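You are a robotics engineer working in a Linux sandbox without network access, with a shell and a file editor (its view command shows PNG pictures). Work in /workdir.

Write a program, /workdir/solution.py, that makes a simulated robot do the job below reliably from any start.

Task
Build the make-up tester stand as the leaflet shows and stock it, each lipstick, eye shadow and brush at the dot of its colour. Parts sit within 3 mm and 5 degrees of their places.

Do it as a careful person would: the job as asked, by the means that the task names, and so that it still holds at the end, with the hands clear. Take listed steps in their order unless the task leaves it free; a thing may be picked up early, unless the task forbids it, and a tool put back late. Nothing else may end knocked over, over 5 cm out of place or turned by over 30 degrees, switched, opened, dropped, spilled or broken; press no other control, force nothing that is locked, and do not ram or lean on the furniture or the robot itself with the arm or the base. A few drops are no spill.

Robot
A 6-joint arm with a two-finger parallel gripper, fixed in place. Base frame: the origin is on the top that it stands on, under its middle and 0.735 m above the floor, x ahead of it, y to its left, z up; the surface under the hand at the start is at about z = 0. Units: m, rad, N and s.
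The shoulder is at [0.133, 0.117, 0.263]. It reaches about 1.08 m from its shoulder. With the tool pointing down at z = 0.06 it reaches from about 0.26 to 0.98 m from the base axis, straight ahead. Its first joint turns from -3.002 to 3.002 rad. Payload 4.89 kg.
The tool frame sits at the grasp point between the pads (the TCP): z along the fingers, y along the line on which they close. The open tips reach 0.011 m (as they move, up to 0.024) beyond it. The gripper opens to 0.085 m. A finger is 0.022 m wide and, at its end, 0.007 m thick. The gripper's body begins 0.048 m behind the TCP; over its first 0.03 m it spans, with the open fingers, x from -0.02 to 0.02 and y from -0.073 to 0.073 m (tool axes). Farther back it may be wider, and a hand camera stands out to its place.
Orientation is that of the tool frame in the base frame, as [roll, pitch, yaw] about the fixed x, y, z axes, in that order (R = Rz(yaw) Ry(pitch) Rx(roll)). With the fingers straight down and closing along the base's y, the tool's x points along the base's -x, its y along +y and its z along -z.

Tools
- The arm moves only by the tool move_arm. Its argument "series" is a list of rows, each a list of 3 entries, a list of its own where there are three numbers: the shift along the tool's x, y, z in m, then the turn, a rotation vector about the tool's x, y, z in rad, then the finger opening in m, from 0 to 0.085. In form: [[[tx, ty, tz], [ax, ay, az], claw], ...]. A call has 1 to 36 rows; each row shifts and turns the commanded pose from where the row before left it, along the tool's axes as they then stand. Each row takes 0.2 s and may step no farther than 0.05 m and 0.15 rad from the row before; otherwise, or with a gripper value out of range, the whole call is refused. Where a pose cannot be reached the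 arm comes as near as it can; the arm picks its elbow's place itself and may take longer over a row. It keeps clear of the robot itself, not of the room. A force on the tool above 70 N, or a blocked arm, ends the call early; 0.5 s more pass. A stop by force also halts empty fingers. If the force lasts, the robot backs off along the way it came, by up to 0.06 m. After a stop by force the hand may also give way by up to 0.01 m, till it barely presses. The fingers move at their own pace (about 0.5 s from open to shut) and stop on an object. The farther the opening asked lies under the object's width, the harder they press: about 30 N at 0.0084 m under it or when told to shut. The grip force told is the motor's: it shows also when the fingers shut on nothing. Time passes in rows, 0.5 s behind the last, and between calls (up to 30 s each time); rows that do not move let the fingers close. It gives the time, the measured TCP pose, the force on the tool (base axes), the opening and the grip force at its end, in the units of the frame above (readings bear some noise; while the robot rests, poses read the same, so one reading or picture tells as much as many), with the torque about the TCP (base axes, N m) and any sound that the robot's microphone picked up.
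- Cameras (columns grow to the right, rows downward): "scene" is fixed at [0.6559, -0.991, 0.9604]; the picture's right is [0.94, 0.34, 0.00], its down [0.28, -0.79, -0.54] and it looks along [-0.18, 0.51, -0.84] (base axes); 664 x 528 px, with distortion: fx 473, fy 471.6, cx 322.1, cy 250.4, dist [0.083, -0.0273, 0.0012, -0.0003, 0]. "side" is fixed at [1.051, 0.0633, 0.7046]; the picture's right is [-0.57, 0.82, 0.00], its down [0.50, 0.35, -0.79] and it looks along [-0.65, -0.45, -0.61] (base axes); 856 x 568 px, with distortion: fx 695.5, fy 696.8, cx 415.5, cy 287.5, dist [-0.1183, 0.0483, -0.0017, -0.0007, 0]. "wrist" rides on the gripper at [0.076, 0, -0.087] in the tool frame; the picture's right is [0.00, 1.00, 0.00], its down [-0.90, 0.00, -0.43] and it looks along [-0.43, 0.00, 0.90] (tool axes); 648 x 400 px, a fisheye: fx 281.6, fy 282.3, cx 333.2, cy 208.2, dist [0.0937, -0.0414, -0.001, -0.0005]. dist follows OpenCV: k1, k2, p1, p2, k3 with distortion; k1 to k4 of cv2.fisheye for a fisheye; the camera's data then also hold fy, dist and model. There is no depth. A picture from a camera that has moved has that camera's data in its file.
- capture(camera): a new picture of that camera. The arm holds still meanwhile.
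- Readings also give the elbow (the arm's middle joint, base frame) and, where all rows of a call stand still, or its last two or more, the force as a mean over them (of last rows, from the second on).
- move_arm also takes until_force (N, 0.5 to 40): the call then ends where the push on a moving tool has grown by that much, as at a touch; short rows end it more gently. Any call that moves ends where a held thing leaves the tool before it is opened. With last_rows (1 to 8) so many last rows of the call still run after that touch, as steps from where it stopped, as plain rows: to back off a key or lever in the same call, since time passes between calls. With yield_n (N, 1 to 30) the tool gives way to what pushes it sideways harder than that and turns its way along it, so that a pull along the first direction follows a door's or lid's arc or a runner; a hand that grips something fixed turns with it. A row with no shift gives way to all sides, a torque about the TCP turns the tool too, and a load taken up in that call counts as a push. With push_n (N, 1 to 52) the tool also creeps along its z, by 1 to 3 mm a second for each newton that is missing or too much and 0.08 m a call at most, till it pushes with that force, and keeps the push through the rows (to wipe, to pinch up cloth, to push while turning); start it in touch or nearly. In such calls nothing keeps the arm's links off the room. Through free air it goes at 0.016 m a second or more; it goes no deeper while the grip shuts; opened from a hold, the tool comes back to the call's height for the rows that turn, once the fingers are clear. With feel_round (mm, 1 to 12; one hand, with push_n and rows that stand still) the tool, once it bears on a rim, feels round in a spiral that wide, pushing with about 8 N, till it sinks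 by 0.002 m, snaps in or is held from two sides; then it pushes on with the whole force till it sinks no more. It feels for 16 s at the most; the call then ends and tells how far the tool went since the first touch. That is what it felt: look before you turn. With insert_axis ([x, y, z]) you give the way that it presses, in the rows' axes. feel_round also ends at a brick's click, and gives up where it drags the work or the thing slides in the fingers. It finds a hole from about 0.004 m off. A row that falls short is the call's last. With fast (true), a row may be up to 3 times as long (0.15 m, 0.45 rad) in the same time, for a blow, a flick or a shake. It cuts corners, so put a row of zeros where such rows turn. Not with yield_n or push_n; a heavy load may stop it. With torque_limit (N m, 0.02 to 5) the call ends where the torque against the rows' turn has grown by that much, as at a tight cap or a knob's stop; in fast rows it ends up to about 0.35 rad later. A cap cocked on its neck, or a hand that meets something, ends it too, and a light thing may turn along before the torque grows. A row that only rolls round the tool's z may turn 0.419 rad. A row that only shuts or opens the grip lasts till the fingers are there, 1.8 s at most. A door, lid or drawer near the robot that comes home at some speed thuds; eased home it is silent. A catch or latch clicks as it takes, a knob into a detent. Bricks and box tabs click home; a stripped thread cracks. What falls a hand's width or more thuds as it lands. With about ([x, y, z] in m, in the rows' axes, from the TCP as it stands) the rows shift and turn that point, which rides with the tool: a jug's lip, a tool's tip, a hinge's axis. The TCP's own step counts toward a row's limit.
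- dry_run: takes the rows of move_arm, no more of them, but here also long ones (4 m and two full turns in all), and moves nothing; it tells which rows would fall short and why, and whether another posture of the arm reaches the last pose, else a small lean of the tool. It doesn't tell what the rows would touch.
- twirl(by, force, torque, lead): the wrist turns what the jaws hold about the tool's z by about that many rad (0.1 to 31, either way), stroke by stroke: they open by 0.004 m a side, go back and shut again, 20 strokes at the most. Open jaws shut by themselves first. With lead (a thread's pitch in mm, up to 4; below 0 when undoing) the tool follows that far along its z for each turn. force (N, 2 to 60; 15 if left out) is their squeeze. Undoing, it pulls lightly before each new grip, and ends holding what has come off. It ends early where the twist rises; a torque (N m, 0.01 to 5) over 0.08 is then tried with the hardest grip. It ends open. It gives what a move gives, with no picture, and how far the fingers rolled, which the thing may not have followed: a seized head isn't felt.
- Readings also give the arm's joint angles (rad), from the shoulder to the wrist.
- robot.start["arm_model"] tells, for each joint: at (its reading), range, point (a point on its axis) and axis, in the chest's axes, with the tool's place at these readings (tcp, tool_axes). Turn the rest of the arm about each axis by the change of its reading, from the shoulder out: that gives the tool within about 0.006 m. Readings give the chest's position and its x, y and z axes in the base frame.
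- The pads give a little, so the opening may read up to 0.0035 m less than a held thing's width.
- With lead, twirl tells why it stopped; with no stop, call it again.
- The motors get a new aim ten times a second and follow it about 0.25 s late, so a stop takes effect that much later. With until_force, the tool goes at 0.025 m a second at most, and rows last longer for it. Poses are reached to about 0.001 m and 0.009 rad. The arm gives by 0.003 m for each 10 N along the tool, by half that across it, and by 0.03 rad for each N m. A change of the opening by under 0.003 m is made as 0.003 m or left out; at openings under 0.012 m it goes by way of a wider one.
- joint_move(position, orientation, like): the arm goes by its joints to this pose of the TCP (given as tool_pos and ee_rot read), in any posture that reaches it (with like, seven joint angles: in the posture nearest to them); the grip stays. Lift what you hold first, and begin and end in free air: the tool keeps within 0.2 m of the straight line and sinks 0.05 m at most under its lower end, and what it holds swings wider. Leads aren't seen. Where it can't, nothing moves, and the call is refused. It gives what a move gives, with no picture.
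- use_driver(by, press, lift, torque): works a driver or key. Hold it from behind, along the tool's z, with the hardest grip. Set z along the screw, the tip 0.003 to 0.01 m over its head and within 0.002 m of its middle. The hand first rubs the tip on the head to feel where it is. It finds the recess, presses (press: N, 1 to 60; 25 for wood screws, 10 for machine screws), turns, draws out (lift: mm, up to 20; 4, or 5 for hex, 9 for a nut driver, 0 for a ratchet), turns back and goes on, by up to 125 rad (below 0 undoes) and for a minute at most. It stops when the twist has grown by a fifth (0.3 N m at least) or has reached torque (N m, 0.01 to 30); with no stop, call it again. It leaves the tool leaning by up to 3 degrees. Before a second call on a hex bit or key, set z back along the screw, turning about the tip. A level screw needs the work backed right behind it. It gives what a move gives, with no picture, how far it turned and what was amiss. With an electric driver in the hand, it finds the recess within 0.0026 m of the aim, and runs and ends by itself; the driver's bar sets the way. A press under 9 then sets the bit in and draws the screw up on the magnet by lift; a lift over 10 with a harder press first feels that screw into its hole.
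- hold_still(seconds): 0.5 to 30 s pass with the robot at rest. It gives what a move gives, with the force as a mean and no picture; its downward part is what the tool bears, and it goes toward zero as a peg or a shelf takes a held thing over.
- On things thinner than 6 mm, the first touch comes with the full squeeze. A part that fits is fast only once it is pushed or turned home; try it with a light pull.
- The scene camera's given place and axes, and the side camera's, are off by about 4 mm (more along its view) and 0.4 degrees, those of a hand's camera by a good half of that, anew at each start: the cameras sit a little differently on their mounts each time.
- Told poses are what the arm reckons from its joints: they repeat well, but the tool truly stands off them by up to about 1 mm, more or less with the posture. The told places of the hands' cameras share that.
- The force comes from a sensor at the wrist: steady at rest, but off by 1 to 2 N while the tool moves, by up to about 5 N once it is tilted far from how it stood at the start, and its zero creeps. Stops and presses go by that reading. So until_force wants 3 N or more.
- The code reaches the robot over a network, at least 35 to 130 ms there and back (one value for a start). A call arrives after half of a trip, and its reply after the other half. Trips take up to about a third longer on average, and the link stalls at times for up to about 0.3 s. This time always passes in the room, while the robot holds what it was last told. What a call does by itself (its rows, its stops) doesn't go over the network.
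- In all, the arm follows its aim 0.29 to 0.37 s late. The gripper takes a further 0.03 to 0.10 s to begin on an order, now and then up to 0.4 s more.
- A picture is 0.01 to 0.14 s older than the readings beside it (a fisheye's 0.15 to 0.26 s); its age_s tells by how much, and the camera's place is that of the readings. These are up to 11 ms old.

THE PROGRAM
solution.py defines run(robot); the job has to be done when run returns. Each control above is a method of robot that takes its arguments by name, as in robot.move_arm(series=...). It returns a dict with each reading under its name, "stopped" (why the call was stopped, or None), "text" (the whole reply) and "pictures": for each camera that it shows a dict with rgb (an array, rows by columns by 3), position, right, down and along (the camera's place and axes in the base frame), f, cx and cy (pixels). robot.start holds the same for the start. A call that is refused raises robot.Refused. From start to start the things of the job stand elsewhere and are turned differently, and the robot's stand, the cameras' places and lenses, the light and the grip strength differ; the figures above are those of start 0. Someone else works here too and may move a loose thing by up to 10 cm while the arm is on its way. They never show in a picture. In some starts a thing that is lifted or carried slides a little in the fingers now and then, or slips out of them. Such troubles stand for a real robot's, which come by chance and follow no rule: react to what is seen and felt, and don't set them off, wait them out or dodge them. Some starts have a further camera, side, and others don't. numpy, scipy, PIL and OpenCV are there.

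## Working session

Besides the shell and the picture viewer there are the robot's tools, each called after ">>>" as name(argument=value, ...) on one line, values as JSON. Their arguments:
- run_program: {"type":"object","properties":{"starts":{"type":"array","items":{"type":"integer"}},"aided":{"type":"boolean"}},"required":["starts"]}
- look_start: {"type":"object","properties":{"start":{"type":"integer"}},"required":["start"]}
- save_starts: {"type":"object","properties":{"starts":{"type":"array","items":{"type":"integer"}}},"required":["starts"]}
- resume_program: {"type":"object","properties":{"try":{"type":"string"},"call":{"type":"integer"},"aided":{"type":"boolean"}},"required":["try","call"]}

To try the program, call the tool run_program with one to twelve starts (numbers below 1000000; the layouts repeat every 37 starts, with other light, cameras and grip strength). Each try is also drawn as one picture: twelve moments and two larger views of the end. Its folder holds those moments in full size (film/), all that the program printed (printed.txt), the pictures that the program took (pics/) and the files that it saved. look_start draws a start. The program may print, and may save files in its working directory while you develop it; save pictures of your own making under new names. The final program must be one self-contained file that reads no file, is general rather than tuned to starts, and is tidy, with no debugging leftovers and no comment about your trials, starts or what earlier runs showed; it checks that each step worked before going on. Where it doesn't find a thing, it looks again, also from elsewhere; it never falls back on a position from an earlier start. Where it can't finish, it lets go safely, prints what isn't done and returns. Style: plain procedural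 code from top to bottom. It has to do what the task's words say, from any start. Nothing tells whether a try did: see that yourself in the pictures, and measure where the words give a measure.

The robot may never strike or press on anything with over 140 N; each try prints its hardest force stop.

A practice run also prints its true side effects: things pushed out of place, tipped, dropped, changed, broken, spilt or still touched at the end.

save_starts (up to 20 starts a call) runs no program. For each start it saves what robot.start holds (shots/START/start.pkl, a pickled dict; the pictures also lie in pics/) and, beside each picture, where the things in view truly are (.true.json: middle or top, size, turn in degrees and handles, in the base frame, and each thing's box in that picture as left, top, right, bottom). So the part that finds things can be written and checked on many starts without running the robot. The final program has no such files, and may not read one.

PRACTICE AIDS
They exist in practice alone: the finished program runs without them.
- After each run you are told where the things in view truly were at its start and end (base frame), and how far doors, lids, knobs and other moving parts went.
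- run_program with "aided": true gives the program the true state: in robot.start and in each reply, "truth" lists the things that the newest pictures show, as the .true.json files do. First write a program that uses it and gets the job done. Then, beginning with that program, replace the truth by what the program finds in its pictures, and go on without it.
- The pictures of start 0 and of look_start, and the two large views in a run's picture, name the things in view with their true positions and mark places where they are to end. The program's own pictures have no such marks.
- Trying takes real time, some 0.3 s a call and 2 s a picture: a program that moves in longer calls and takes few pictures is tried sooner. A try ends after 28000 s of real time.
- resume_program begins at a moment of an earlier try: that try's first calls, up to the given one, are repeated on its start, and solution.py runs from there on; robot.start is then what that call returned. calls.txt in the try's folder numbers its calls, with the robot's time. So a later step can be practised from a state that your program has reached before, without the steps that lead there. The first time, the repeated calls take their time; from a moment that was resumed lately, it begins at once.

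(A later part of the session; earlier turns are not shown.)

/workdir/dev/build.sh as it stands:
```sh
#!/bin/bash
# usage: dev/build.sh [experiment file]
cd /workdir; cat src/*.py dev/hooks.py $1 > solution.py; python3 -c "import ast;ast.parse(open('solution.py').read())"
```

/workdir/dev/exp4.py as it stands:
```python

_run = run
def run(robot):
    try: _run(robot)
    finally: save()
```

View /workdir/v/a.png

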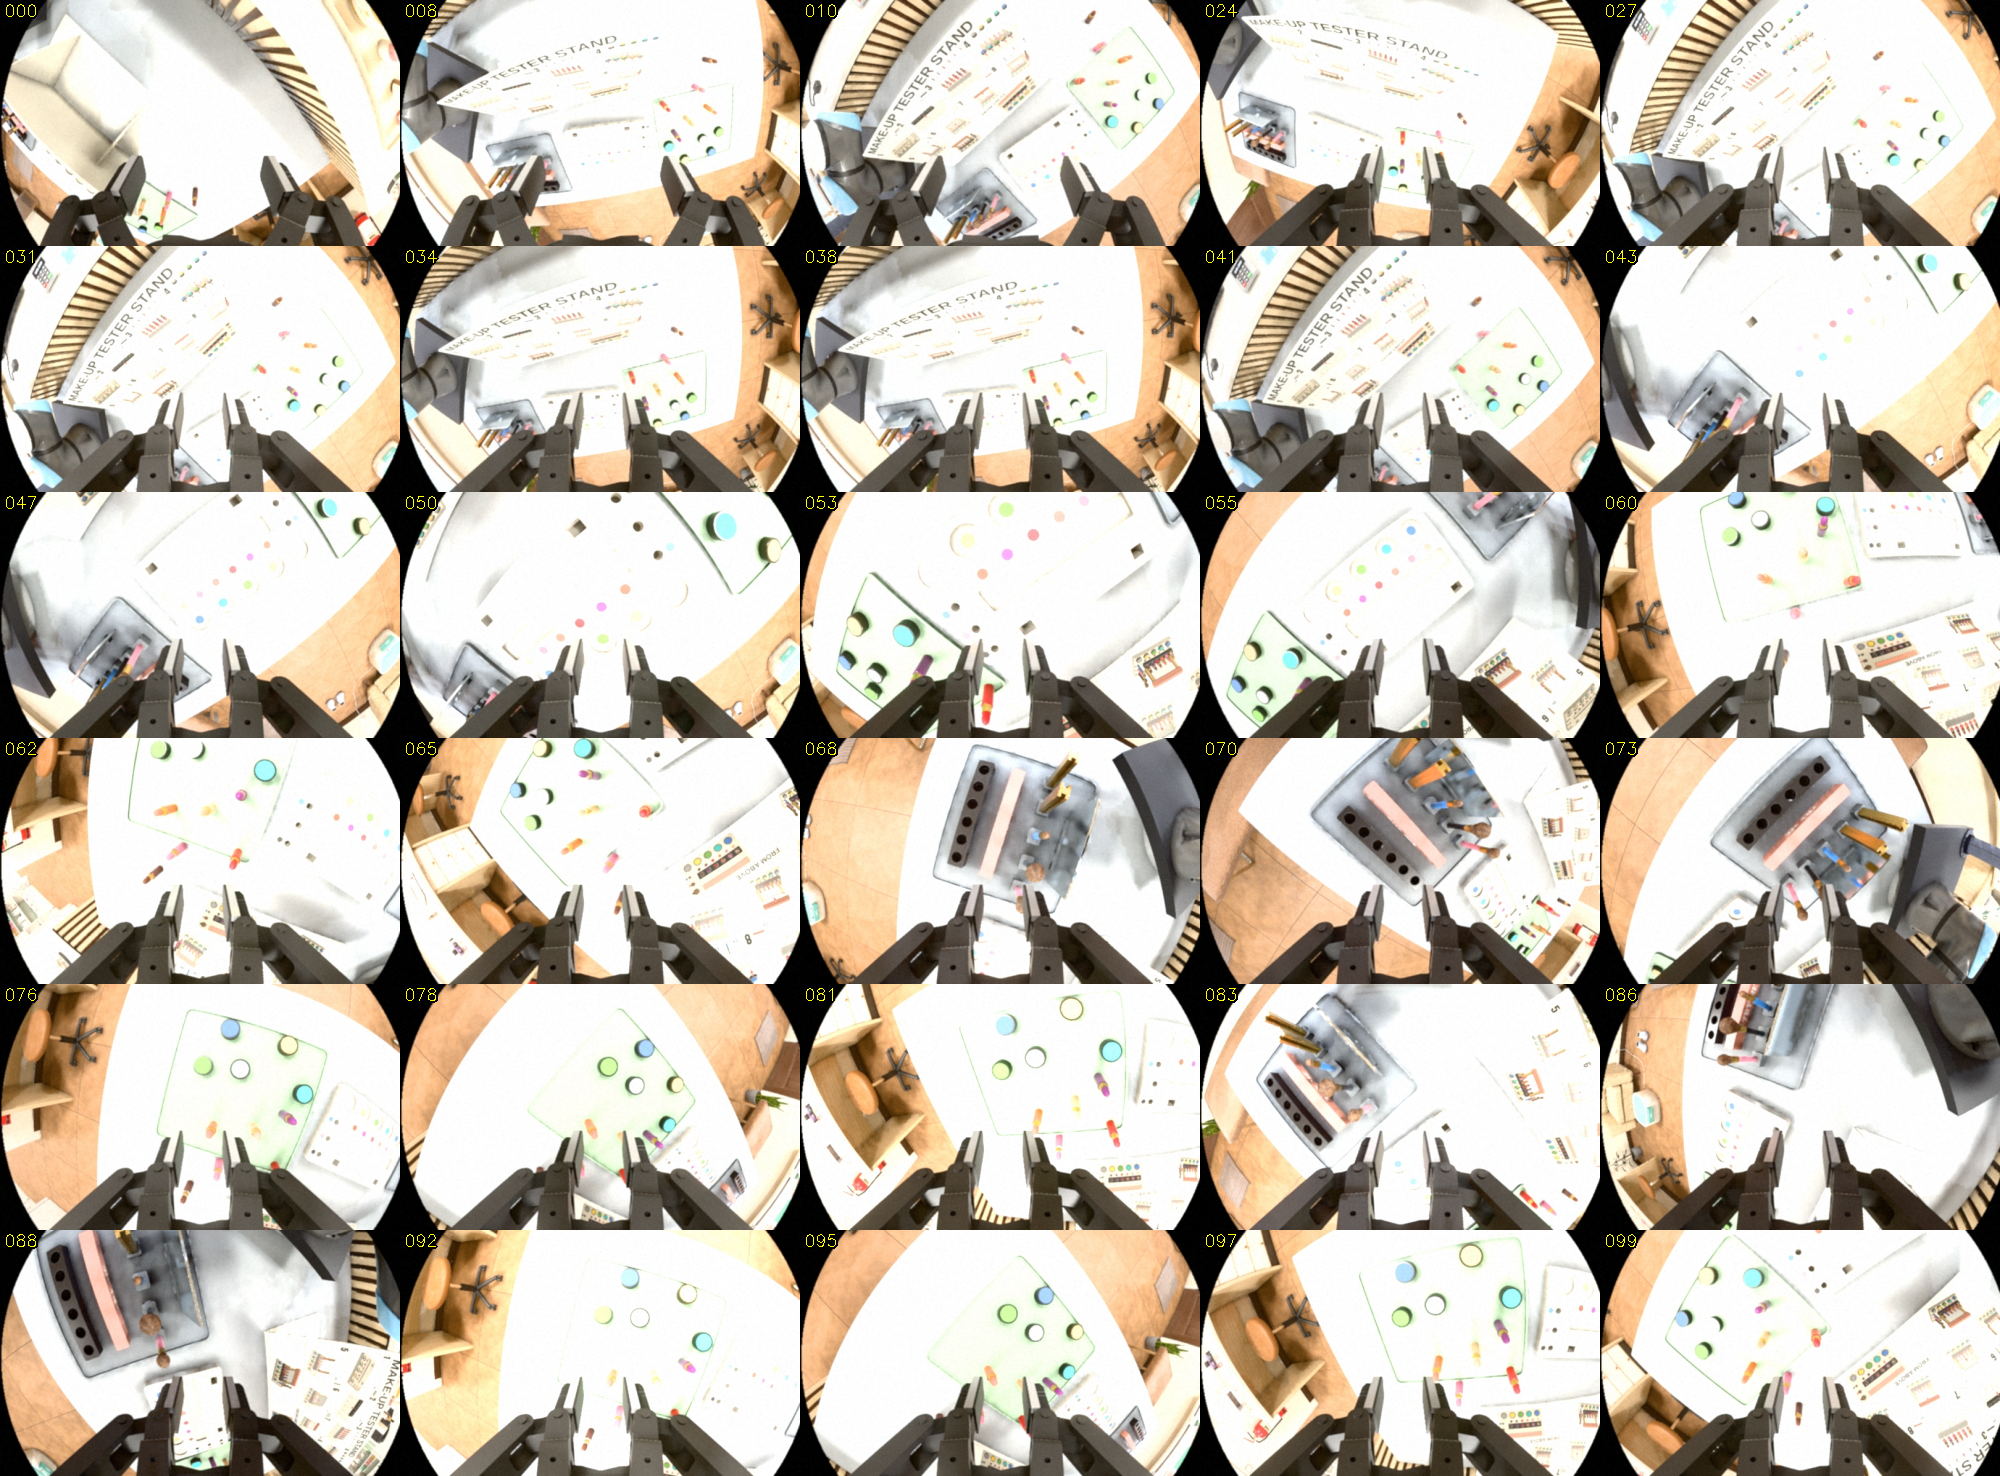

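```bash
cd /workdir/dev; python3 - <<'E'
import glob,cv2,numpy as np
rows=[]
for d in sorted(glob.glob('/workdir/shots/*')):
    P=glob.glob(d+'/pics/*_wrist.png')
    if not P: continue
    im=cv2.imread(P[0])[...,::-1].astype(float); h,w,_=im.shape
    lit=im.max(2)>12
    rows.append((d.split('/')[-1],(im.min(2)>248)[lit].mean(),np.median(im[lit].mean(1)),(w,h)))
rows.sort(key=lambda r:-r[1]); print(len(rows)); print([(r[0],round(r[1],2),int(r[2])) for r in rows])
for d in sorted(glob.glob('/workdir/runs/0[23][09]_*')):
    P=sorted(glob.glob(d+'/pics/*_wrist.png'))
    if len(P)<10: continue
    v=[]
    for p in P[::3]:
        im=cv2.imread(p)[...,::-1].astype(float); lit=im.max(2)>12; h,w,_=im.shape
        v.append(((im.min(2)>248)[lit].mean(),np.median(im[lit].mean(1)),*np.median(im[-12:-2,w//2-60:w//2+60].reshape(-1,3),0)))
    v=np.array(v); print(d.split('/')[-1],np.round(np.percentile(v[:,0],[10,50,90]),2),np.round(np.percentile(v[:,1],[10,50,90])),np.round(np.median(v[:,2:],0)),(w,h))
E
```

```text
96
[('369', np.float64(0.51), 252), ('343', np.float64(0.46), 247), ('9', np.float64(0.4), 246), ('399', np.float64(0.39), 248), ('339', np.float64(0.38), 237), ('353', np.float64(0.35), 236), ('330', np.float64(0.32), 242), ('394', np.float64(0.29), 243), ('391', np.float64(0.27), 227), ('380', np.float64(0.27), 213), ('397', np.float64(0.25), 202), ('302', np.float64(0.24), 232), ('350', np.float64(0.24), 235), ('85', np.float64(0.19), 199), ('367', np.float64(0.17), 237), ('18', np.float64(0.17), 231), ('22', np.float64(0.14), 231), ('1', np.float64(0.14), 184), ('375', np.float64(0.12), 242), ('301', np.float64(0.1), 236), ('404', np.float64(0.09), 222), ('357', np.float64(0.07), 225), ('332', np.float64(0.06), 201), ('13', np.float64(0.05), 229), ('7', np.float64(0.05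), 204), ('388', np.float64(0.02), 199), ('16', np.float64(0.02), 220), ('306', np.float64(0.02), 227), ('20', np.float64(0.02), 209), ('17', np.float64(0.02), 227), ('35', np.float64(0.02), 210), ('12', np.float64(0.01), 218), ('15', np.float64(0.01), 227), ('360', np.float64(0.0), 217), ('25', np.float64(0.0), 198), ('398', np.float64(0.0), 217), ('366', np.float64(0.0), 213), ('311', np.float64(0.0), 212), ('33', np.float64(0.0), 229), ('317', np.float64(0.0), 206), ('376', np.float64(0.0), 197), ('8', np.float64(0.0), 222), ('6', np.float64(0.0), 221), ('28', np.float64(0.0), 210), ('31', np.float64(0.0), 186), ('346', np.float64(0.0), 201), ('361', np.float64(0.0), 214), ('4', np.float64(0.0), 216), ('406', np.float64(0.0), 200), ('21', np.float64(0.0), 216), ('0', np.float64(0.0), 191), ('400', np.float64(0.0), 221), ('403', np.float64(0.0), 197), ('307', np.float64(0.0), 200), ('323', np.float64(0.0), 212), ('23', np.float64(0.0), 177), ('387', np.float64(0.0), 209), ('30', np.float64(0.0), 217), ('324', np.float64(0.0), 184), ('14', np.float64(0.0), 185), ('351', np.float64(0.0), 214), ('305', np.float64(0.0), 222), ('10', np.float64(0.0), 179), ('11', np.float64(0.0), 163), ('19', np.float64(0.0), 203), ('2', np.float64(0.0), 188), ('24', np.float64(0.0), 225), ('26', np.float64(0.0), 174), ('27', np.float64(0.0), 202), ('29', np.float64(0.0), 182), ('3', np.float64(0.0), 202), ('309', np.float64(0.0), 201), ('313', np.float64(0.0), 197), ('314', np.float64(0.0), 176), ('315', np.float64(0.0), 184), ('316', np.float64(0.0), 202), ('32', np.float64(0.0), 175), ('320', np.float64(0.0), 190), ('325', np.float64(0.0), 197), ('326', np.float64(0.0), 170), ('329', np.float64(0.0), 181), ('338', np.float64(0.0), 187), ('34', np.float64(0.0), 210), ('342', np.float64(0.0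), 186), ('344', np.float64(0.0), 179), ('352', np.float64(0.0), 197), ('354', np.float64(0.0), 193), ('36', np.float64(0.0), 202), ('362', np.float64(0.0), 185), ('363', np.float64(0.0), 205), ('379', np.float64(0.0), 162), ('381', np.float64(0.0), 176), ('383', np.float64(0.0), 172), ('389', np.float64(0.0), 177), ('390', np.float64(0.0), 204), ('5', np.float64(0.0), 173)]
029_start101 [0. 0. 0.] [159. 186. 206.] [40. 33. 24.] (648, 400)
029_start102 [0. 0. 0.] [143. 181. 197.] [47. 44. 38.] (648, 400)
029_start103 [0. 0. 0.] [169. 201. 221.] [203. 162. 124.] (648, 400)
029_start104 [0.   0.   0.15] [185. 206. 232.] [51. 43. 33.] (648, 400)
029_start105 [0. 0. 0.] [156. 180. 197.] [42. 36. 26.] (648, 400)
029_start106 [0.   0.   0.11] [180. 207. 226.] [175. 163. 146.] (648, 400)
029_start107 [0. 0. 0.] [155. 201. 226.] [46. 36. 26.] (648, 400)
029_start108 [0. 0. 0.] [160. 178. 203.] [34. 29. 20.] (648, 400)
029_start109 [0.   0.   0.13] [171. 202. 229.] [46. 36. 25.] (648, 400)
029_start110 [0.   0.02 0.17] [183. 210. 231.] [53. 48. 38.] (648, 400)
029_start111 [0.08 0.23 0.41] [191. 214. 246.] [49. 43. 32.] (648, 400)
029_start136 [0.   0.01 0.12] [182. 204. 227.] [46. 37. 24.] (648, 400)
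030_start112 [0.   0.01 0.23] [179. 203. 224.] [55. 51. 43.] (648, 400)
030_start113 [0.   0.   0.02] [174. 203. 224.] [49. 37. 24.] (648, 400)
030_start114 [0.   0.08 0.24] [176. 200. 221.] [42. 35. 26.] (648, 400)
030_start115 [0. 0. 0.] [154. 186. 208.] [42. 33. 20.] (648, 400)
030_start116 [0.   0.   0.02] [160. 186. 212.] [41. 35. 24.] (648, 400)
030_start117 [0.   0.   0.02] [171. 209. 226.] [60. 51. 37.] (648, 400)
030_start118 [0.01 0.12 0.33] [182. 211. 229.] [42. 36. 31.] (648, 400)
030_start119 [0.   0.   0.07] [164. 192. 222.] [50. 41. 30.] (648, 400)
030_start120 [0.   0.03 0.19] [186. 218. 236.] [66. 58. 48.] (648, 400)
030_start121 [0.25 0.4  0.56] [196. 247. 252.] [64. 54. 42.] (648, 400)
030_start122 [0. 0. 0.] [171. 204. 217.] [56. 50. 38.] (648, 400)
030_start123 [0. 0. 0.] [150. 173. 190.] [39. 34. 22.] (648, 400)
```

```bash
cd /workdir/dev; ls; cat data.py | head -80; cat why.py | head -40; cat ../runs/030_start121/pics/062_wrist.json | head -c 900
```

```text
_lib.py
ba.py
ba0.pkl
bars.py
bias.py
br.py
build.sh
cam.py
cb.py
cf.py
col.py
data.py
dbg.py
dims.py
dims2.py
edit.py
ev.sh
exp1.py
exp2.py
exp3.py
exp4.py
exp5.py
exp6.py
exp_common.py
fake.py
fall.py
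fin.py
final.py
foot.py
hdr.py
hh.py
hooks.py
hv.py
leaf.pkl
leaf.py
lf.py
lib0.py
ls.py
mont.py
n.sh
np.py
plate.py
post.py
ps.py
py.py
sg.py
sh2.py
show.py
st.py
t1.py
t10.py
t11.py
t12.py
t2.py
t3.py
t4.py
t5.py
t6.py
t7.py
t8.py
t9.py
tr.py
w2.py
why.py
x0.pkl
from dbg import *
import time,re
L=lib(); globals().update({k:v for k,v in L.items() if not k.startswith('__')})
def nt(*a): print(*[np.round(x,3) if isinstance(x,(np.ndarray,float,np.floating)) else x for x in a])
L['note']=lambda *a:None
from fake import Fake
S8=[0,1,7,12,4,3,9,24,33,5,15]
def load(run):
    s=int(run.split('start')[1]); D=pickle.load(open(f'/workdir/runs/{run}/log.pkl','rb'))
    P=sorted(glob.glob(f'/workdir/runs/{run}/pics/*_wrist.png'))[1:]
    job=start_job(Fake(s%37,L)); job.mount=D['mount']
    job.leaflet.pose=D['poses']['leaflet']; job.base.pose=D['poses']['base']
    assert not P or len(P)==len(D['log']),(len(P),len(D['log']))
    class Lazy(dict):
        def __missing__(s,i):
            e=D['log'][i]; p=picture(P[i]); p['position']=e.get('place',p['position']); ld=[t for t in job.things if t.name==e['load']]; s[i]=make_view(p,job.mount,placed(e['hand'],hand_blocks(e['gap'])[:-3]),e.get('held',placed(e['hand']@e['hold'],ld[0].shape.blocks) if ld else NOTHING)); s[i].file=P[i]; return s[i]
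    return job,D,Lazy()
def visits(run):
    job,D,V=load(run)
    N=[l for l in open(f'/workdir/runs/{run}/notes.txt') if ' visit ' in l]
    ts=[float(l.split()[0]) for l in N]+[1e9]; pl=[np.array(eval(l.split('visit')[1])) for l in N]
    return job,[(p,[V[i] for i,e in enumerate(D['log']) if a<e['t']<=b+0.05 and e['t']>a+0.1]) for p,a,b in zip(pl,ts,ts[1:])]
def tpose(T,name):
    n={'riser':'lipstick riser'}.get(name,name)
    if n not in T: return None
    t=T[n]; m=t.get('middle') or t.get('centre'); return np.array(m),t
if __name__=='__main__': print(list(truth(0).values())[1])
from data import *
def why(job,pose,gap,but=(),load=NOTHING):
    j=joints_at(pose)
    if j is None: return 'unreach'
    hands=placed([pose],np.vstack([hand_blocks(gap),load])); arms=arm_blocks([j]); ends=np.concatenate([hands,arms[:,5:]],1)
    d={'easy':-1 if not within_easy_reach(pose) else 1,'self':clearance(ends,arms[:,:2],.04)[0]-.01,'col':clearance(ends,ROBOT_COLUMN)[0]}
    for n,b in [('table',TABLE[None]),('stand',ROBOT_STAND)]+[(t.name,blocks_of([t])) for t in standing(job,but)]+[('H'+t.name,t.holder) for t in job.parts if len(t.holder)]:
        d['h-'+n]=clearance(hands,b)[0]; d['a-'+n]=clearance(arms,b,.04)[0]-.01
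    return {k:round(v*1000,1) for k,v in d.items() if v<float(os.environ.get("LIM",.003))}
def state(run,name,i=-1):
    job,D,V=load(run); e=D['log'][i]
    for t in job.things: t.pose=e['poses'][t.name]; t.last=t.pose; t.done=t.name in e['done'] and t.name!=name
    for t in job.parts: t.holder=e['holders'][t.name]
    job.hand=e['hand']; t=[x for x in job.things if x.name==name][0]
    if t.pose is None: t.pose=[x['poses'][name] for x in D['log'] if x['poses'][name] is not None][-1]
    return job,t
if __name__=='__main__':
    job,t=state(sys.argv[1],sys.argv[2],int(sys.argv[3])); seen=set()
    for cost,tool,w in grips(t):
        tilt=round(np.degrees(np.arctan2(tool[0,2],-tool[2,2])))
        if tilt in seen or not 0<=tilt<=45: continue
        seen.add(tilt)
        for nm,p in(('take',t.pose),('put',seat_of(job,t))): print(tilt,nm,[why(job,p@l@tool,w+.006,[t]) for l in likenesses(t)])
{"position": [0.7244, 0.1909, 0.3187], "right": [-0.4747, -0.8289, -0.2961], "down": [-0.8468, 0.3382, 0.4107], "along": [-0.2403, 0.4456, -0.8624], "f": 281.6, "cx": 333.2, "cy": 208.2, "fy": 282.3, "dist": [0.0937, -0.0414, -0.001, -0.0005], "model": "fisheye", "age_s": 0.182}
```

```bash
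cd /workdir; cp solution.py /tmp/solution_030.py; dev/build.sh dev/exp4.py; grep -n "note(" src/*.py | cut -c1-170; cat dev/ev.sh; cat dev/tr.py; cat dev/fake.py | head -50
```

```text
src/h_look.py:128:            note("costs", kind, np.array(costs))
src/h_look.py:161:                    note("sight", thing.name, middle_of(thing, fit.pose), fit.pose[2, 2], score, proof, fit.share, fit.support)
src/h_look.py:184:    note("confirm", thing.name, (fit.pose - thing.pose)[:3, 3] * 1000, proof, fit.share, fit.support)
src/h_look.py:200:    note("side", *[np.r_[f.pose[2, :3], f.count, f.share] for f in fits])
src/h_look.py:226:                note("neighbour", other.name, other.pose[:3, 3])
src/h_look.py:297:    note("mount", x[:3] * 1000, np.degrees(x[3:6]), np.median(np.abs(errors(x))), np.percentile(np.abs(errors(x)), 90))
src/h_look.py:327:            note("visit", visited[-1])
src/j_work.py:64:        note("detour", plan is not None)
src/j_work.py:74:            note("no plan")
src/j_work.py:80:            note("no way")
src/j_work.py:92:            note("plan", part.name, plan.cost, np.degrees(angle_between(plan.tool[:3, 2], -Z)), plan.tool[:3, 3] * 1000, plan.opening, "at", part.pose[:3
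src/j_work.py:113:    note("grip", stop, (inverse(grip) @ job.hand)[:3, 3] * 1000, job.reading["finger_gap"], job.reading["grasp_force"], job.reading["wrist_force"])
src/j_work.py:118:        note("lifted", job.reading["finger_gap"], job.reading["wrist_force"][2] - unloaded)
src/j_work.py:156:        note("hold", *[np.r_[(f.pose - job.hand @ hold)[:3, 3] @ axes * 1000, np.degrees(turn_of(f.pose[:3, :3] @ (job.hand @ hold)[:3, :3].T) @ axes), 
src/j_work.py:168:        note("host", host.name, (fit.pose - host.pose)[:3, 3] * 1000, np.degrees(turn_of(fit.pose[:3, :3] @ host.pose[:3, :3].T)), fit.share, fit.suppor
src/j_work.py:222:    note("touch", force, bool(job.reading["stopped"]), (inverse(seat) @ job.hand @ job.hold)[:3, 3] * 1000, job.reading["wrist_force"], job.reading["ft_
src/j_work.py:243:    note("slide", slide * 1000)
src/j_work.py:284:    note("DROP", part.name, part.last[:3, 3])
src/j_work.py:317:    note("sits?", part.name, off * 1000, np.degrees(tilt), fit.proof, fit.share, fit.support)
src/j_work.py:328:    note("leans?", part.name, fit.pose[:3, 2], fit.score)
src/j_work.py:350:        note("unseen", part.name, part.pose is None)
src/k_leaflet.py:50:            note("leaflet gap", job.reading["finger_gap"], job.reading["wrist_force"])
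src/k_leaflet.py:54:                note("carried", job.reading["stopped"], job.reading["wrist_force"], job.reading["finger_gap"])
src/z_run.py:9:    note("leaflet afar", job.leaflet.pose[:3, 3])
src/z_run.py:11:    note("leaflet", None if job.leaflet_home is None else job.leaflet_home[:3, 3], job.leaflet.pose[:3, 3])
src/z_run.py:40:                    note("=====", part.name)
src/z_run.py:44:        note("===== inspection")
src/z_run.py:70:            note("TRACE", __import__("traceback").format_exc())
#!/bin/bash
cd /workdir; for r in runs/$1*; do echo "$r $(grep -E "TRACE|DROP|STOPPED|SHORT|slide|detour|no plan|no way|unseen|leans|neighbour|visit" $r/notes.txt | awk '{if($2=="visit"){v++}else if($2=="STOPPED"&&/held thing/){}else{printf "| %s %s %s %s ",$1,$2,$3,($2=="STOPPED"?$(NF-17) $(NF-16):"")}}END{print "visits",v}' | cut -c1-420)"; done
import json,glob,pickle
def truth(s):
    T={}
    for f in glob.glob(f'/workdir/shots/{s}/pics/*.true.json'):
        for t in json.load(open(f))['things']: T[t['name']]=t
    return T
def start(s): return pickle.load(open(f'/workdir/shots/{s}/start.pkl','rb'))
# kinematic stand-in for smoke tests: wrist pictures are warped from the scene picture onto the table plane
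from dbg import *
import time
class Fake:
    class Refused(Exception): pass
    def __init__(s,n,L):
        s.L=L; s.start=start(n); s.H=L['hand_pose'](s.start); s.t=0; s.gap=0.085
        s.cam=L['inverse'](s.H)@L['make_view'](s.start['pictures']['wrist']).told; s.scene=L['make_view'](s.start['pictures']['scene'])
    def move_arm(s,series,**k):
        from scipy.spatial.transform import Rotation as R
        assert 1<=len(series)<=36
        for a,b,g in series:
            assert np.linalg.norm(a)<=0.05 and np.linalg.norm(b)<=0.15
            s.H=s.H@s.L['pose_of'](a,s.L['turn'](b)); s.t+=0.2; s.gap=max(g,0.002)
        return dict(t=s.t,tool_pos=s.H[:3,3].tolist(),ee_rot=R.from_matrix(s.H[:3,:3]).as_euler('xyz').tolist(),stopped=None,finger_gap=s.gap,wrist_force=[0,0,0],text='')
    def capture(s,camera):
        p=dict(s.start['pictures'][camera])
        if camera=='wrist':
            C=s.H@s.cam; p.update(position=C[:3,3],right=C[:3,0],down=C[:3,1],along=C[:3,2]); v=s.L['make_view'](p)
            h,w=v.image.shape[:2]; px=np.stack(np.meshgrid(np.arange(w),np.arange(h)),-1).reshape(-1,2)
            r=s.L['rays'](v,px); P=C[:3,3]+r*((0.02-C[2,3])/np.minimum(r[:,2:],-1e-3))
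            p['rgb']=s.L['sample'](s.scene.image,s.L['project'](s.scene,P)).reshape(h,w,3)
        return {'pictures':{camera:p}}
if __name__=='__main__':
    os.chdir('/tmp'); L={'__name__':'x'}; exec(compile(open('/workdir/solution.py').read(),'/workdir/solution.py','exec'),L)
    os.chdir('/tmp'); t0=time.time(); L['run'](Fake(int(sys.argv[1]),L)); print('cpu',time.time()-t0)
```

>>> run_program(starts=[121,369,343,399,339,353])

```text
start 121: the program ran to its end; ended at 1016 s after 453 calls; force stops 0; side effects: none; picture: runs/031_start121/film.png
truly, at the start (base frame, m): tester stand base middle [0.575, 0.067, 0.012], turned 38.0 degrees; lipstick riser middle [0.419, -0.254, 0.018], turned 42.0 degrees; beige lipstick middle [0.734, 0.279, 0.04], turned -21.0 degrees; pink lipstick middle [0.695, 0.375, 0.036], turned -80.0 degrees; orange lipstick middle [0.771, 0.347, 0.04], turned -50.0 degrees; red lipstick middle [0.638, 0.274, 0.04], turned -166.0 degrees; purple lipstick middle [0.73, 0.218, 0.04], turned -94.0 degrees; brown lipstick middle [0.673, 0.46, 0.036], turned -69.0 degrees; blue eye shadow middle [0.914, 0.233, 0.013], turned 3.0 degrees; teal eye shadow middle [0.749, 0.168, 0.013], turned -145.0 degrees; green eye shadow middle [0.88, 0.308, 0.013], turned 45.0 degrees; yellow eye shadow middle [0.84, 0.154, 0.013], turned 13.0 degrees; grey eye shadow middle [0.842, 0.252, 0.013], turned -87.0 degrees; bronzer brush middle [0.377, -0.126, 0.071], turned 42.0 degrees; blush brush middle [0.414, -0.092, 0.067], turned 42.0 degrees; eye brush middle [0.34, -0.16, 0.062], turned 42.0 degrees
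truly, at the end (base frame, m): tester stand base middle [0.575, 0.067, 0.012], turned 38.0 degrees; lipstick riser middle [0.554, 0.06, 0.031], turned 38.0 degrees; beige lipstick middle [0.734, 0.279, 0.04], turned -21.0 degrees; pink lipstick middle [0.515, 0.03, 0.066], turned -162.0 degrees; orange lipstick middle [0.488, 0.008, 0.066], turned -12.0 degrees; red lipstick middle [0.54, 0.05, 0.066], turned -129.0 degrees; purple lipstick middle [0.593, 0.09, 0.066], turned -57.0 degrees; brown lipstick middle [0.619, 0.111, 0.066], turned -31.0 degrees; blue eye shadow middle [0.914, 0.233, 0.013], turned 3.0 degrees; teal eye shadow middle [0.749, 0.168, 0.013], turned -145.0 degrees; green eye shadow middle [0.88, 0.308, 0.013], turned 45.0 degrees; yellow eye shadow middle [0.84, 0.154, 0.013], turned 13.0 degrees; grey eye shadow middle [0.842, 0.252, 0.013], turned -87.0 degrees; bronzer brush middle [0.377, -0.126, 0.071], turned 42.0 degrees; blush brush middle [0.414, -0.092, 0.067], turned 42.0 degrees; eye brush middle [0.34, -0.16, 0.062], turned 42.0 degrees
Stopped: a step of the leaflet could not be finished
Not done: red lipstick, blue eye shadow, teal eye shadow, green eye shadow, yellow eye shadow, grey eye shadow, left post, right post, mirror, header, eye brush, blush brush, bronzer brush

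start 369: the program ran to its end; ended at 987 s after 446 calls; force stops 0; side effects: none; picture: runs/031_start369/film.png
truly, at the start (base frame, m): tester stand base middle [0.55, -0.053, 0.012], turned 38.0 degrees; lipstick riser middle [0.35, -0.309, 0.018], turned 51.0 degrees; beige lipstick middle [0.707, 0.226, 0.04], turned 45.0 degrees; pink lipstick middle [0.682, 0.284, 0.04], turned 14.0 degrees; orange lipstick middle [0.757, 0.249, 0.04], turned -28.0 degrees; red lipstick middle [0.582, 0.221, 0.04], turned -31.0 degrees; purple lipstick middle [0.676, 0.209, 0.04], turned -71.0 degrees; brown lipstick middle [0.751, 0.366, 0.04], turned -3.0 degrees; blue eye shadow middle [0.849, 0.169, 0.013], turned -49.0 degrees; teal eye shadow middle [0.664, 0.111, 0.013], turned 139.0 degrees; green eye shadow middle [0.832, 0.267, 0.013], turned 145.0 degrees; yellow eye shadow middle [0.766, 0.111, 0.013], turned 45.0 degrees; grey eye shadow middle [0.753, 0.18, 0.013], turned 45.0 degrees; bronzer brush middle [0.289, -0.189, 0.071], turned 51.0 degrees; blush brush middle [0.32, -0.15, 0.067], turned 51.0 degrees; eye brush middle [0.257, -0.227, 0.062], turned 51.0 degrees
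truly, at the end (base frame, m): tester stand base middle [0.55, -0.053, 0.012], turned 38.0 degrees; lipstick riser middle [0.528, -0.06, 0.031], turned 38.0 degrees; beige lipstick middle [0.707, 0.226, 0.04], turned 45.0 degrees; pink lipstick middle [0.489, -0.09, 0.066], turned 53.0 degrees; orange lipstick middle [0.463, -0.11, 0.066], turned -65.0 degrees; red lipstick middle [0.514, -0.07, 0.066], turned 7.0 degrees; purple lipstick middle [0.567, -0.028, 0.066], turned -122.0 degrees; brown lipstick middle [0.593, -0.008, 0.066], turned -25.0 degrees; blue eye shadow middle [0.849, 0.169, 0.013], turned -49.0 degrees; teal eye shadow middle [0.664, 0.111, 0.013], turned 139.0 degrees; green eye shadow middle [0.832, 0.267, 0.013], turned 145.0 degrees; yellow eye shadow middle [0.766, 0.111, 0.013], turned 45.0 degrees; grey eye shadow middle [0.753, 0.18, 0.013], turned 45.0 degrees; bronzer brush middle [0.289, -0.189, 0.071], turned 51.0 degrees; blush brush middle [0.32, -0.15, 0.067], turned 51.0 degrees; eye brush middle [0.257, -0.227, 0.062], turned 51.0 degrees
Stopped: a step of the leaflet could not be finished
Not done: red lipstick, blue eye shadow, teal eye shadow, green eye shadow, yellow eye shadow, grey eye shadow, left post, right post, mirror, header, eye brush, blush brush, bronzer brush

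start 343: the program ran to its end; ended at 994 s after 473 calls; force stops 0; side effects: none; picture: runs/031_start343/film.png
truly, at the start (base frame, m): tester stand base middle [0.575, 0.067, 0.012], turned 38.0 degrees; lipstick riser middle [0.419, -0.254, 0.018], turned 42.0 degrees; beige lipstick middle [0.734, 0.279, 0.04], turned -21.0 degrees; pink lipstick middle [0.695, 0.375, 0.036], turned -80.0 degrees; orange lipstick middle [0.771, 0.347, 0.04], turned -50.0 degrees; red lipstick middle [0.638, 0.274, 0.04], turned -166.0 degrees; purple lipstick middle [0.73, 0.218, 0.04], turned -94.0 degrees; brown lipstick middle [0.673, 0.46, 0.036], turned -69.0 degrees; blue eye shadow middle [0.914, 0.233, 0.013], turned 3.0 degrees; teal eye shadow middle [0.749, 0.168, 0.013], turned -145.0 degrees; green eye shadow middle [0.88, 0.308, 0.013], turned 45.0 degrees; yellow eye shadow middle [0.84, 0.154, 0.013], turned 13.0 degrees; grey eye shadow middle [0.842, 0.252, 0.013], turned -87.0 degrees; bronzer brush middle [0.377, -0.126, 0.071], turned 42.0 degrees; blush brush middle [0.414, -0.092, 0.067], turned 42.0 degrees; eye brush middle [0.34, -0.16, 0.062], turned 42.0 degrees
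truly, at the end (base frame, m): tester stand base middle [0.575, 0.067, 0.012], turned 38.0 degrees; lipstick riser middle [0.554, 0.059, 0.031], turned 38.0 degrees; beige lipstick middle [0.489, 0.008, 0.066], turned -13.0 degrees; pink lipstick middle [0.515, 0.029, 0.066], turned -42.0 degrees; orange lipstick middle [0.541, 0.049, 0.066], turned -12.0 degrees; red lipstick middle [0.567, 0.069, 0.066], turned -129.0 degrees; purple lipstick middle [0.593, 0.089, 0.066], turned -56.0 degrees; brown lipstick middle [0.619, 0.11, 0.066], turned -31.0 degrees; blue eye shadow middle [0.53, -0.04, 0.026], turned 86.0 degrees; teal eye shadow middle [0.569, -0.009, 0.026], turned 180.0 degrees; green eye shadow middle [0.61, 0.023, 0.026], turned 173.0 degrees; yellow eye shadow middle [0.65, 0.054, 0.026], turned -23.0 degrees; grey eye shadow middle [0.691, 0.085, 0.026], turned -92.0 degrees; bronzer brush middle [0.624, 0.183, 0.072], turned 126.0 degrees; blush brush middle [0.647, 0.155, 0.068], turned 80.0 degrees; eye brush middle [0.669, 0.126, 0.063], turned -10.0 degrees
The stand is built and stocked.

start 399: the program ran to its end; ended at 973 s after 455 calls; force stops 0; side effects: none; picture: runs/031_start399/film.png
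truly, at the start (base frame, m): tester stand base middle [0.591, 0.048, 0.012], turned -39.0 degrees; lipstick riser middle [0.451, -0.227, 0.018], turned 36.0 degrees; beige lipstick middle [0.774, 0.254, 0.04], turned 156.0 degrees; pink lipstick middle [0.714, 0.339, 0.04], turned 157.0 degrees; orange lipstick middle [0.827, 0.346, 0.04], turned 45.0 degrees; red lipstick middle [0.63, 0.259, 0.04], turned -27.0 degrees; purple lipstick middle [0.675, 0.216, 0.04], turned -43.0 degrees; brown lipstick middle [0.788, 0.385, 0.04], turned 45.0 degrees; blue eye shadow middle [0.893, 0.238, 0.013], turned 45.0 degrees; teal eye shadow middle [0.765, 0.171, 0.013], turned -53.0 degrees; green eye shadow middle [0.88, 0.308, 0.013], turned 45.0 degrees; yellow eye shadow middle [0.837, 0.182, 0.013], turned 45.0 degrees; grey eye shadow middle [0.834, 0.263, 0.013], turned 159.0 degrees; bronzer brush middle [0.423, -0.095, 0.071], turned 36.0 degrees; blush brush middle [0.464, -0.065, 0.067], turned 36.0 degrees; eye brush middle [0.383, -0.124, 0.062], turned 36.0 degrees
truly, at the end (base frame, m): tester stand base middle [0.591, 0.048, 0.012], turned -39.0 degrees; lipstick riser middle [0.579, 0.068, 0.031], turned 141.0 degrees; beige lipstick middle [0.514, 0.119, 0.066], turned 66.0 degrees; pink lipstick middle [0.54, 0.099, 0.066], turned 119.0 degrees; orange lipstick middle [0.566, 0.078, 0.066], turned 7.0 degrees; red lipstick middle [0.592, 0.058, 0.066], turned -66.0 degrees; purple lipstick middle [0.618, 0.037, 0.066], turned -81.0 degrees; brown lipstick middle [0.644, 0.016, 0.066], turned 6.0 degrees; blue eye shadow middle [0.476, 0.068, 0.026], turned 52.0 degrees; teal eye shadow middle [0.515, 0.036, 0.026], turned -141.0 degrees; green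 eye shadow middle [0.556, 0.005, 0.026], turned -94.0 degrees; yellow eye shadow middle [0.596, -0.028, 0.026], turned -39.0 degrees; grey eye shadow middle [0.635, -0.059, 0.026], turned 120.0 degrees; bronzer brush middle [0.715, 0.027, 0.072], turned 42.0 degrees; blush brush middle [0.693, -0.001, 0.068], turned -138.0 degrees; eye brush middle [0.67, -0.029, 0.063], turned -3.0 degrees
The stand is built and stocked.

start 339: the program ran to its end; ended at 965 s after 438 calls; force stops 0; side effects: none; picture: runs/031_start339/film.png
truly, at the start (base frame, m): tester stand base middle [0.527, -0.022, 0.012], turned -68.0 degrees; lipstick riser middle [0.351, -0.287, 0.018], turned 42.0 degrees; beige lipstick middle [0.711, 0.231, 0.04], turned 42.0 degrees; pink lipstick middle [0.674, 0.272, 0.04], turned 42.0 degrees; orange lipstick middle [0.76, 0.265, 0.04], turned 152.0 degrees; red lipstick middle [0.602, 0.208, 0.04], turned -82.0 degrees; purple lipstick middle [0.694, 0.191, 0.04], turned 99.0 degrees; brown lipstick middle [0.725, 0.35, 0.04], turned -171.0 degrees; blue eye shadow middle [0.823, 0.168, 0.013], turned 42.0 degrees; teal eye shadow middle [0.66, 0.123, 0.013], turned 118.0 degrees; green eye shadow middle [0.842, 0.238, 0.013], turned -179.0 degrees; yellow eye shadow middle [0.754, 0.078, 0.013], turned -169.0 degrees; grey eye shadow middle [0.747, 0.16, 0.013], turned -15.0 degrees; bronzer brush middle [0.309, -0.159, 0.071], turned 42.0 degrees; blush brush middle [0.346, -0.125, 0.067], turned 42.0 degrees; eye brush middle [0.272, -0.192, 0.062], turned 42.0 degrees
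truly, at the end (base frame, m): tester stand base middle [0.527, -0.022, 0.012], turned -68.0 degrees; lipstick riser middle [0.527, 0.001, 0.031], turned 112.0 degrees; beige lipstick middle [0.497, 0.078, 0.066], turned -41.0 degrees; pink lipstick middle [0.509, 0.047, 0.066], turned -26.0 degrees; orange lipstick middle [0.521, 0.017, 0.066], turned 84.0 degrees; red lipstick middle [0.533, -0.014, 0.066], turned -46.0 degrees; purple lipstick middle [0.545, -0.045, 0.066], turned 136.0 degrees; brown lipstick middle [0.557, -0.075, 0.066], turned 121.0 degrees; blue eye shadow middle [0.438, 0.052, 0.026], turned 19.0 degrees; teal eye shadow middle [0.456, 0.005, 0.026], turned -174.0 degrees; green eye shadow middle [0.475, -0.042, 0.026], turned -157.0 degrees; yellow eye shadow middle [0.494, -0.09, 0.026], turned -103.0 degrees; grey eye shadow middle [0.513, -0.138, 0.026], turned -83.0 degrees; bronzer brush middle [0.626, -0.102, 0.072], turned 20.0 degrees; blush brush middle [0.592, -0.114, 0.068], turned -100.0 degrees; eye brush middle [0.558, -0.128, 0.063], turned -85.0 degrees
The stand is built and stocked.

start 353: the program ran to its end; ended at 1098 s after 518 calls; force stops 0; side effects: none; picture: runs/031_start353/film.png
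truly, at the start (base frame, m): tester stand base middle [0.537, -0.01, 0.012], turned -33.0 degrees; lipstick riser middle [0.358, -0.289, 0.018], turned 51.0 degrees; beige lipstick middle [0.74, 0.245, 0.04], turned -47.0 degrees; pink lipstick middle [0.656, 0.286, 0.04], turned 146.0 degrees; orange lipstick middle [0.756, 0.276, 0.04], turned 45.0 degrees; red lipstick middle [0.614, 0.244, 0.04], turned -22.0 degrees; purple lipstick middle [0.658, 0.177, 0.04], turned 45.0 degrees; brown lipstick middle [0.715, 0.392, 0.036], turned 56.0 degrees; blue eye shadow middle [0.843, 0.176, 0.013], turned -90.0 degrees; teal eye shadow middle [0.671, 0.121, 0.013], turned -80.0 degrees; green eye shadow middle [0.81, 0.237, 0.013], turned 45.0 degrees; yellow eye shadow middle [0.775, 0.105, 0.013], turned 56.0 degrees; grey eye shadow middle [0.753, 0.181, 0.013], turned 45.0 degrees; bronzer brush middle [0.297, -0.169, 0.071], turned 51.0 degrees; blush brush middle [0.329, -0.13, 0.067], turned 51.0 degrees; eye brush middle [0.266, -0.208, 0.062], turned 51.0 degrees
truly, at the end (base frame, m): tester stand base middle [0.537, -0.01, 0.012], turned -33.0 degrees; lipstick riser middle [0.523, 0.009, 0.031], turned -33.0 degrees; beige lipstick middle [0.454, 0.053, 0.066], turned -126.0 degrees; pink lipstick middle [0.481, 0.036, 0.066], turned 131.0 degrees; orange lipstick middle [0.51, 0.017, 0.066], turned 132.0 degrees; red lipstick middle [0.537, -0.001, 0.066], turned 19.0 degrees; purple lipstick middle [0.565, -0.018, 0.066], turned 12.0 degrees; brown lipstick middle [0.593, -0.036, 0.066], turned 23.0 degrees; blue eye shadow middle [0.421, -0.002, 0.026], turned -78.0 degrees; teal eye shadow middle [0.463, -0.029, 0.026], turned -158.0 degrees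; green eye shadow middle [0.507, -0.057, 0.026], turned -78.0 degrees; yellow eye shadow middle [0.55, -0.085, 0.026], turned 128.0 degrees; grey eye shadow middle [0.592, -0.112, 0.026], turned 12.0 degrees; bronzer brush middle [0.663, -0.018, 0.072], turned 78.0 degrees; blush brush middle [0.643, -0.049, 0.068], turned -58.0 degrees; eye brush middle [0.624, -0.078, 0.063], turned 18.0 degrees
The stand is built and stocked.
```

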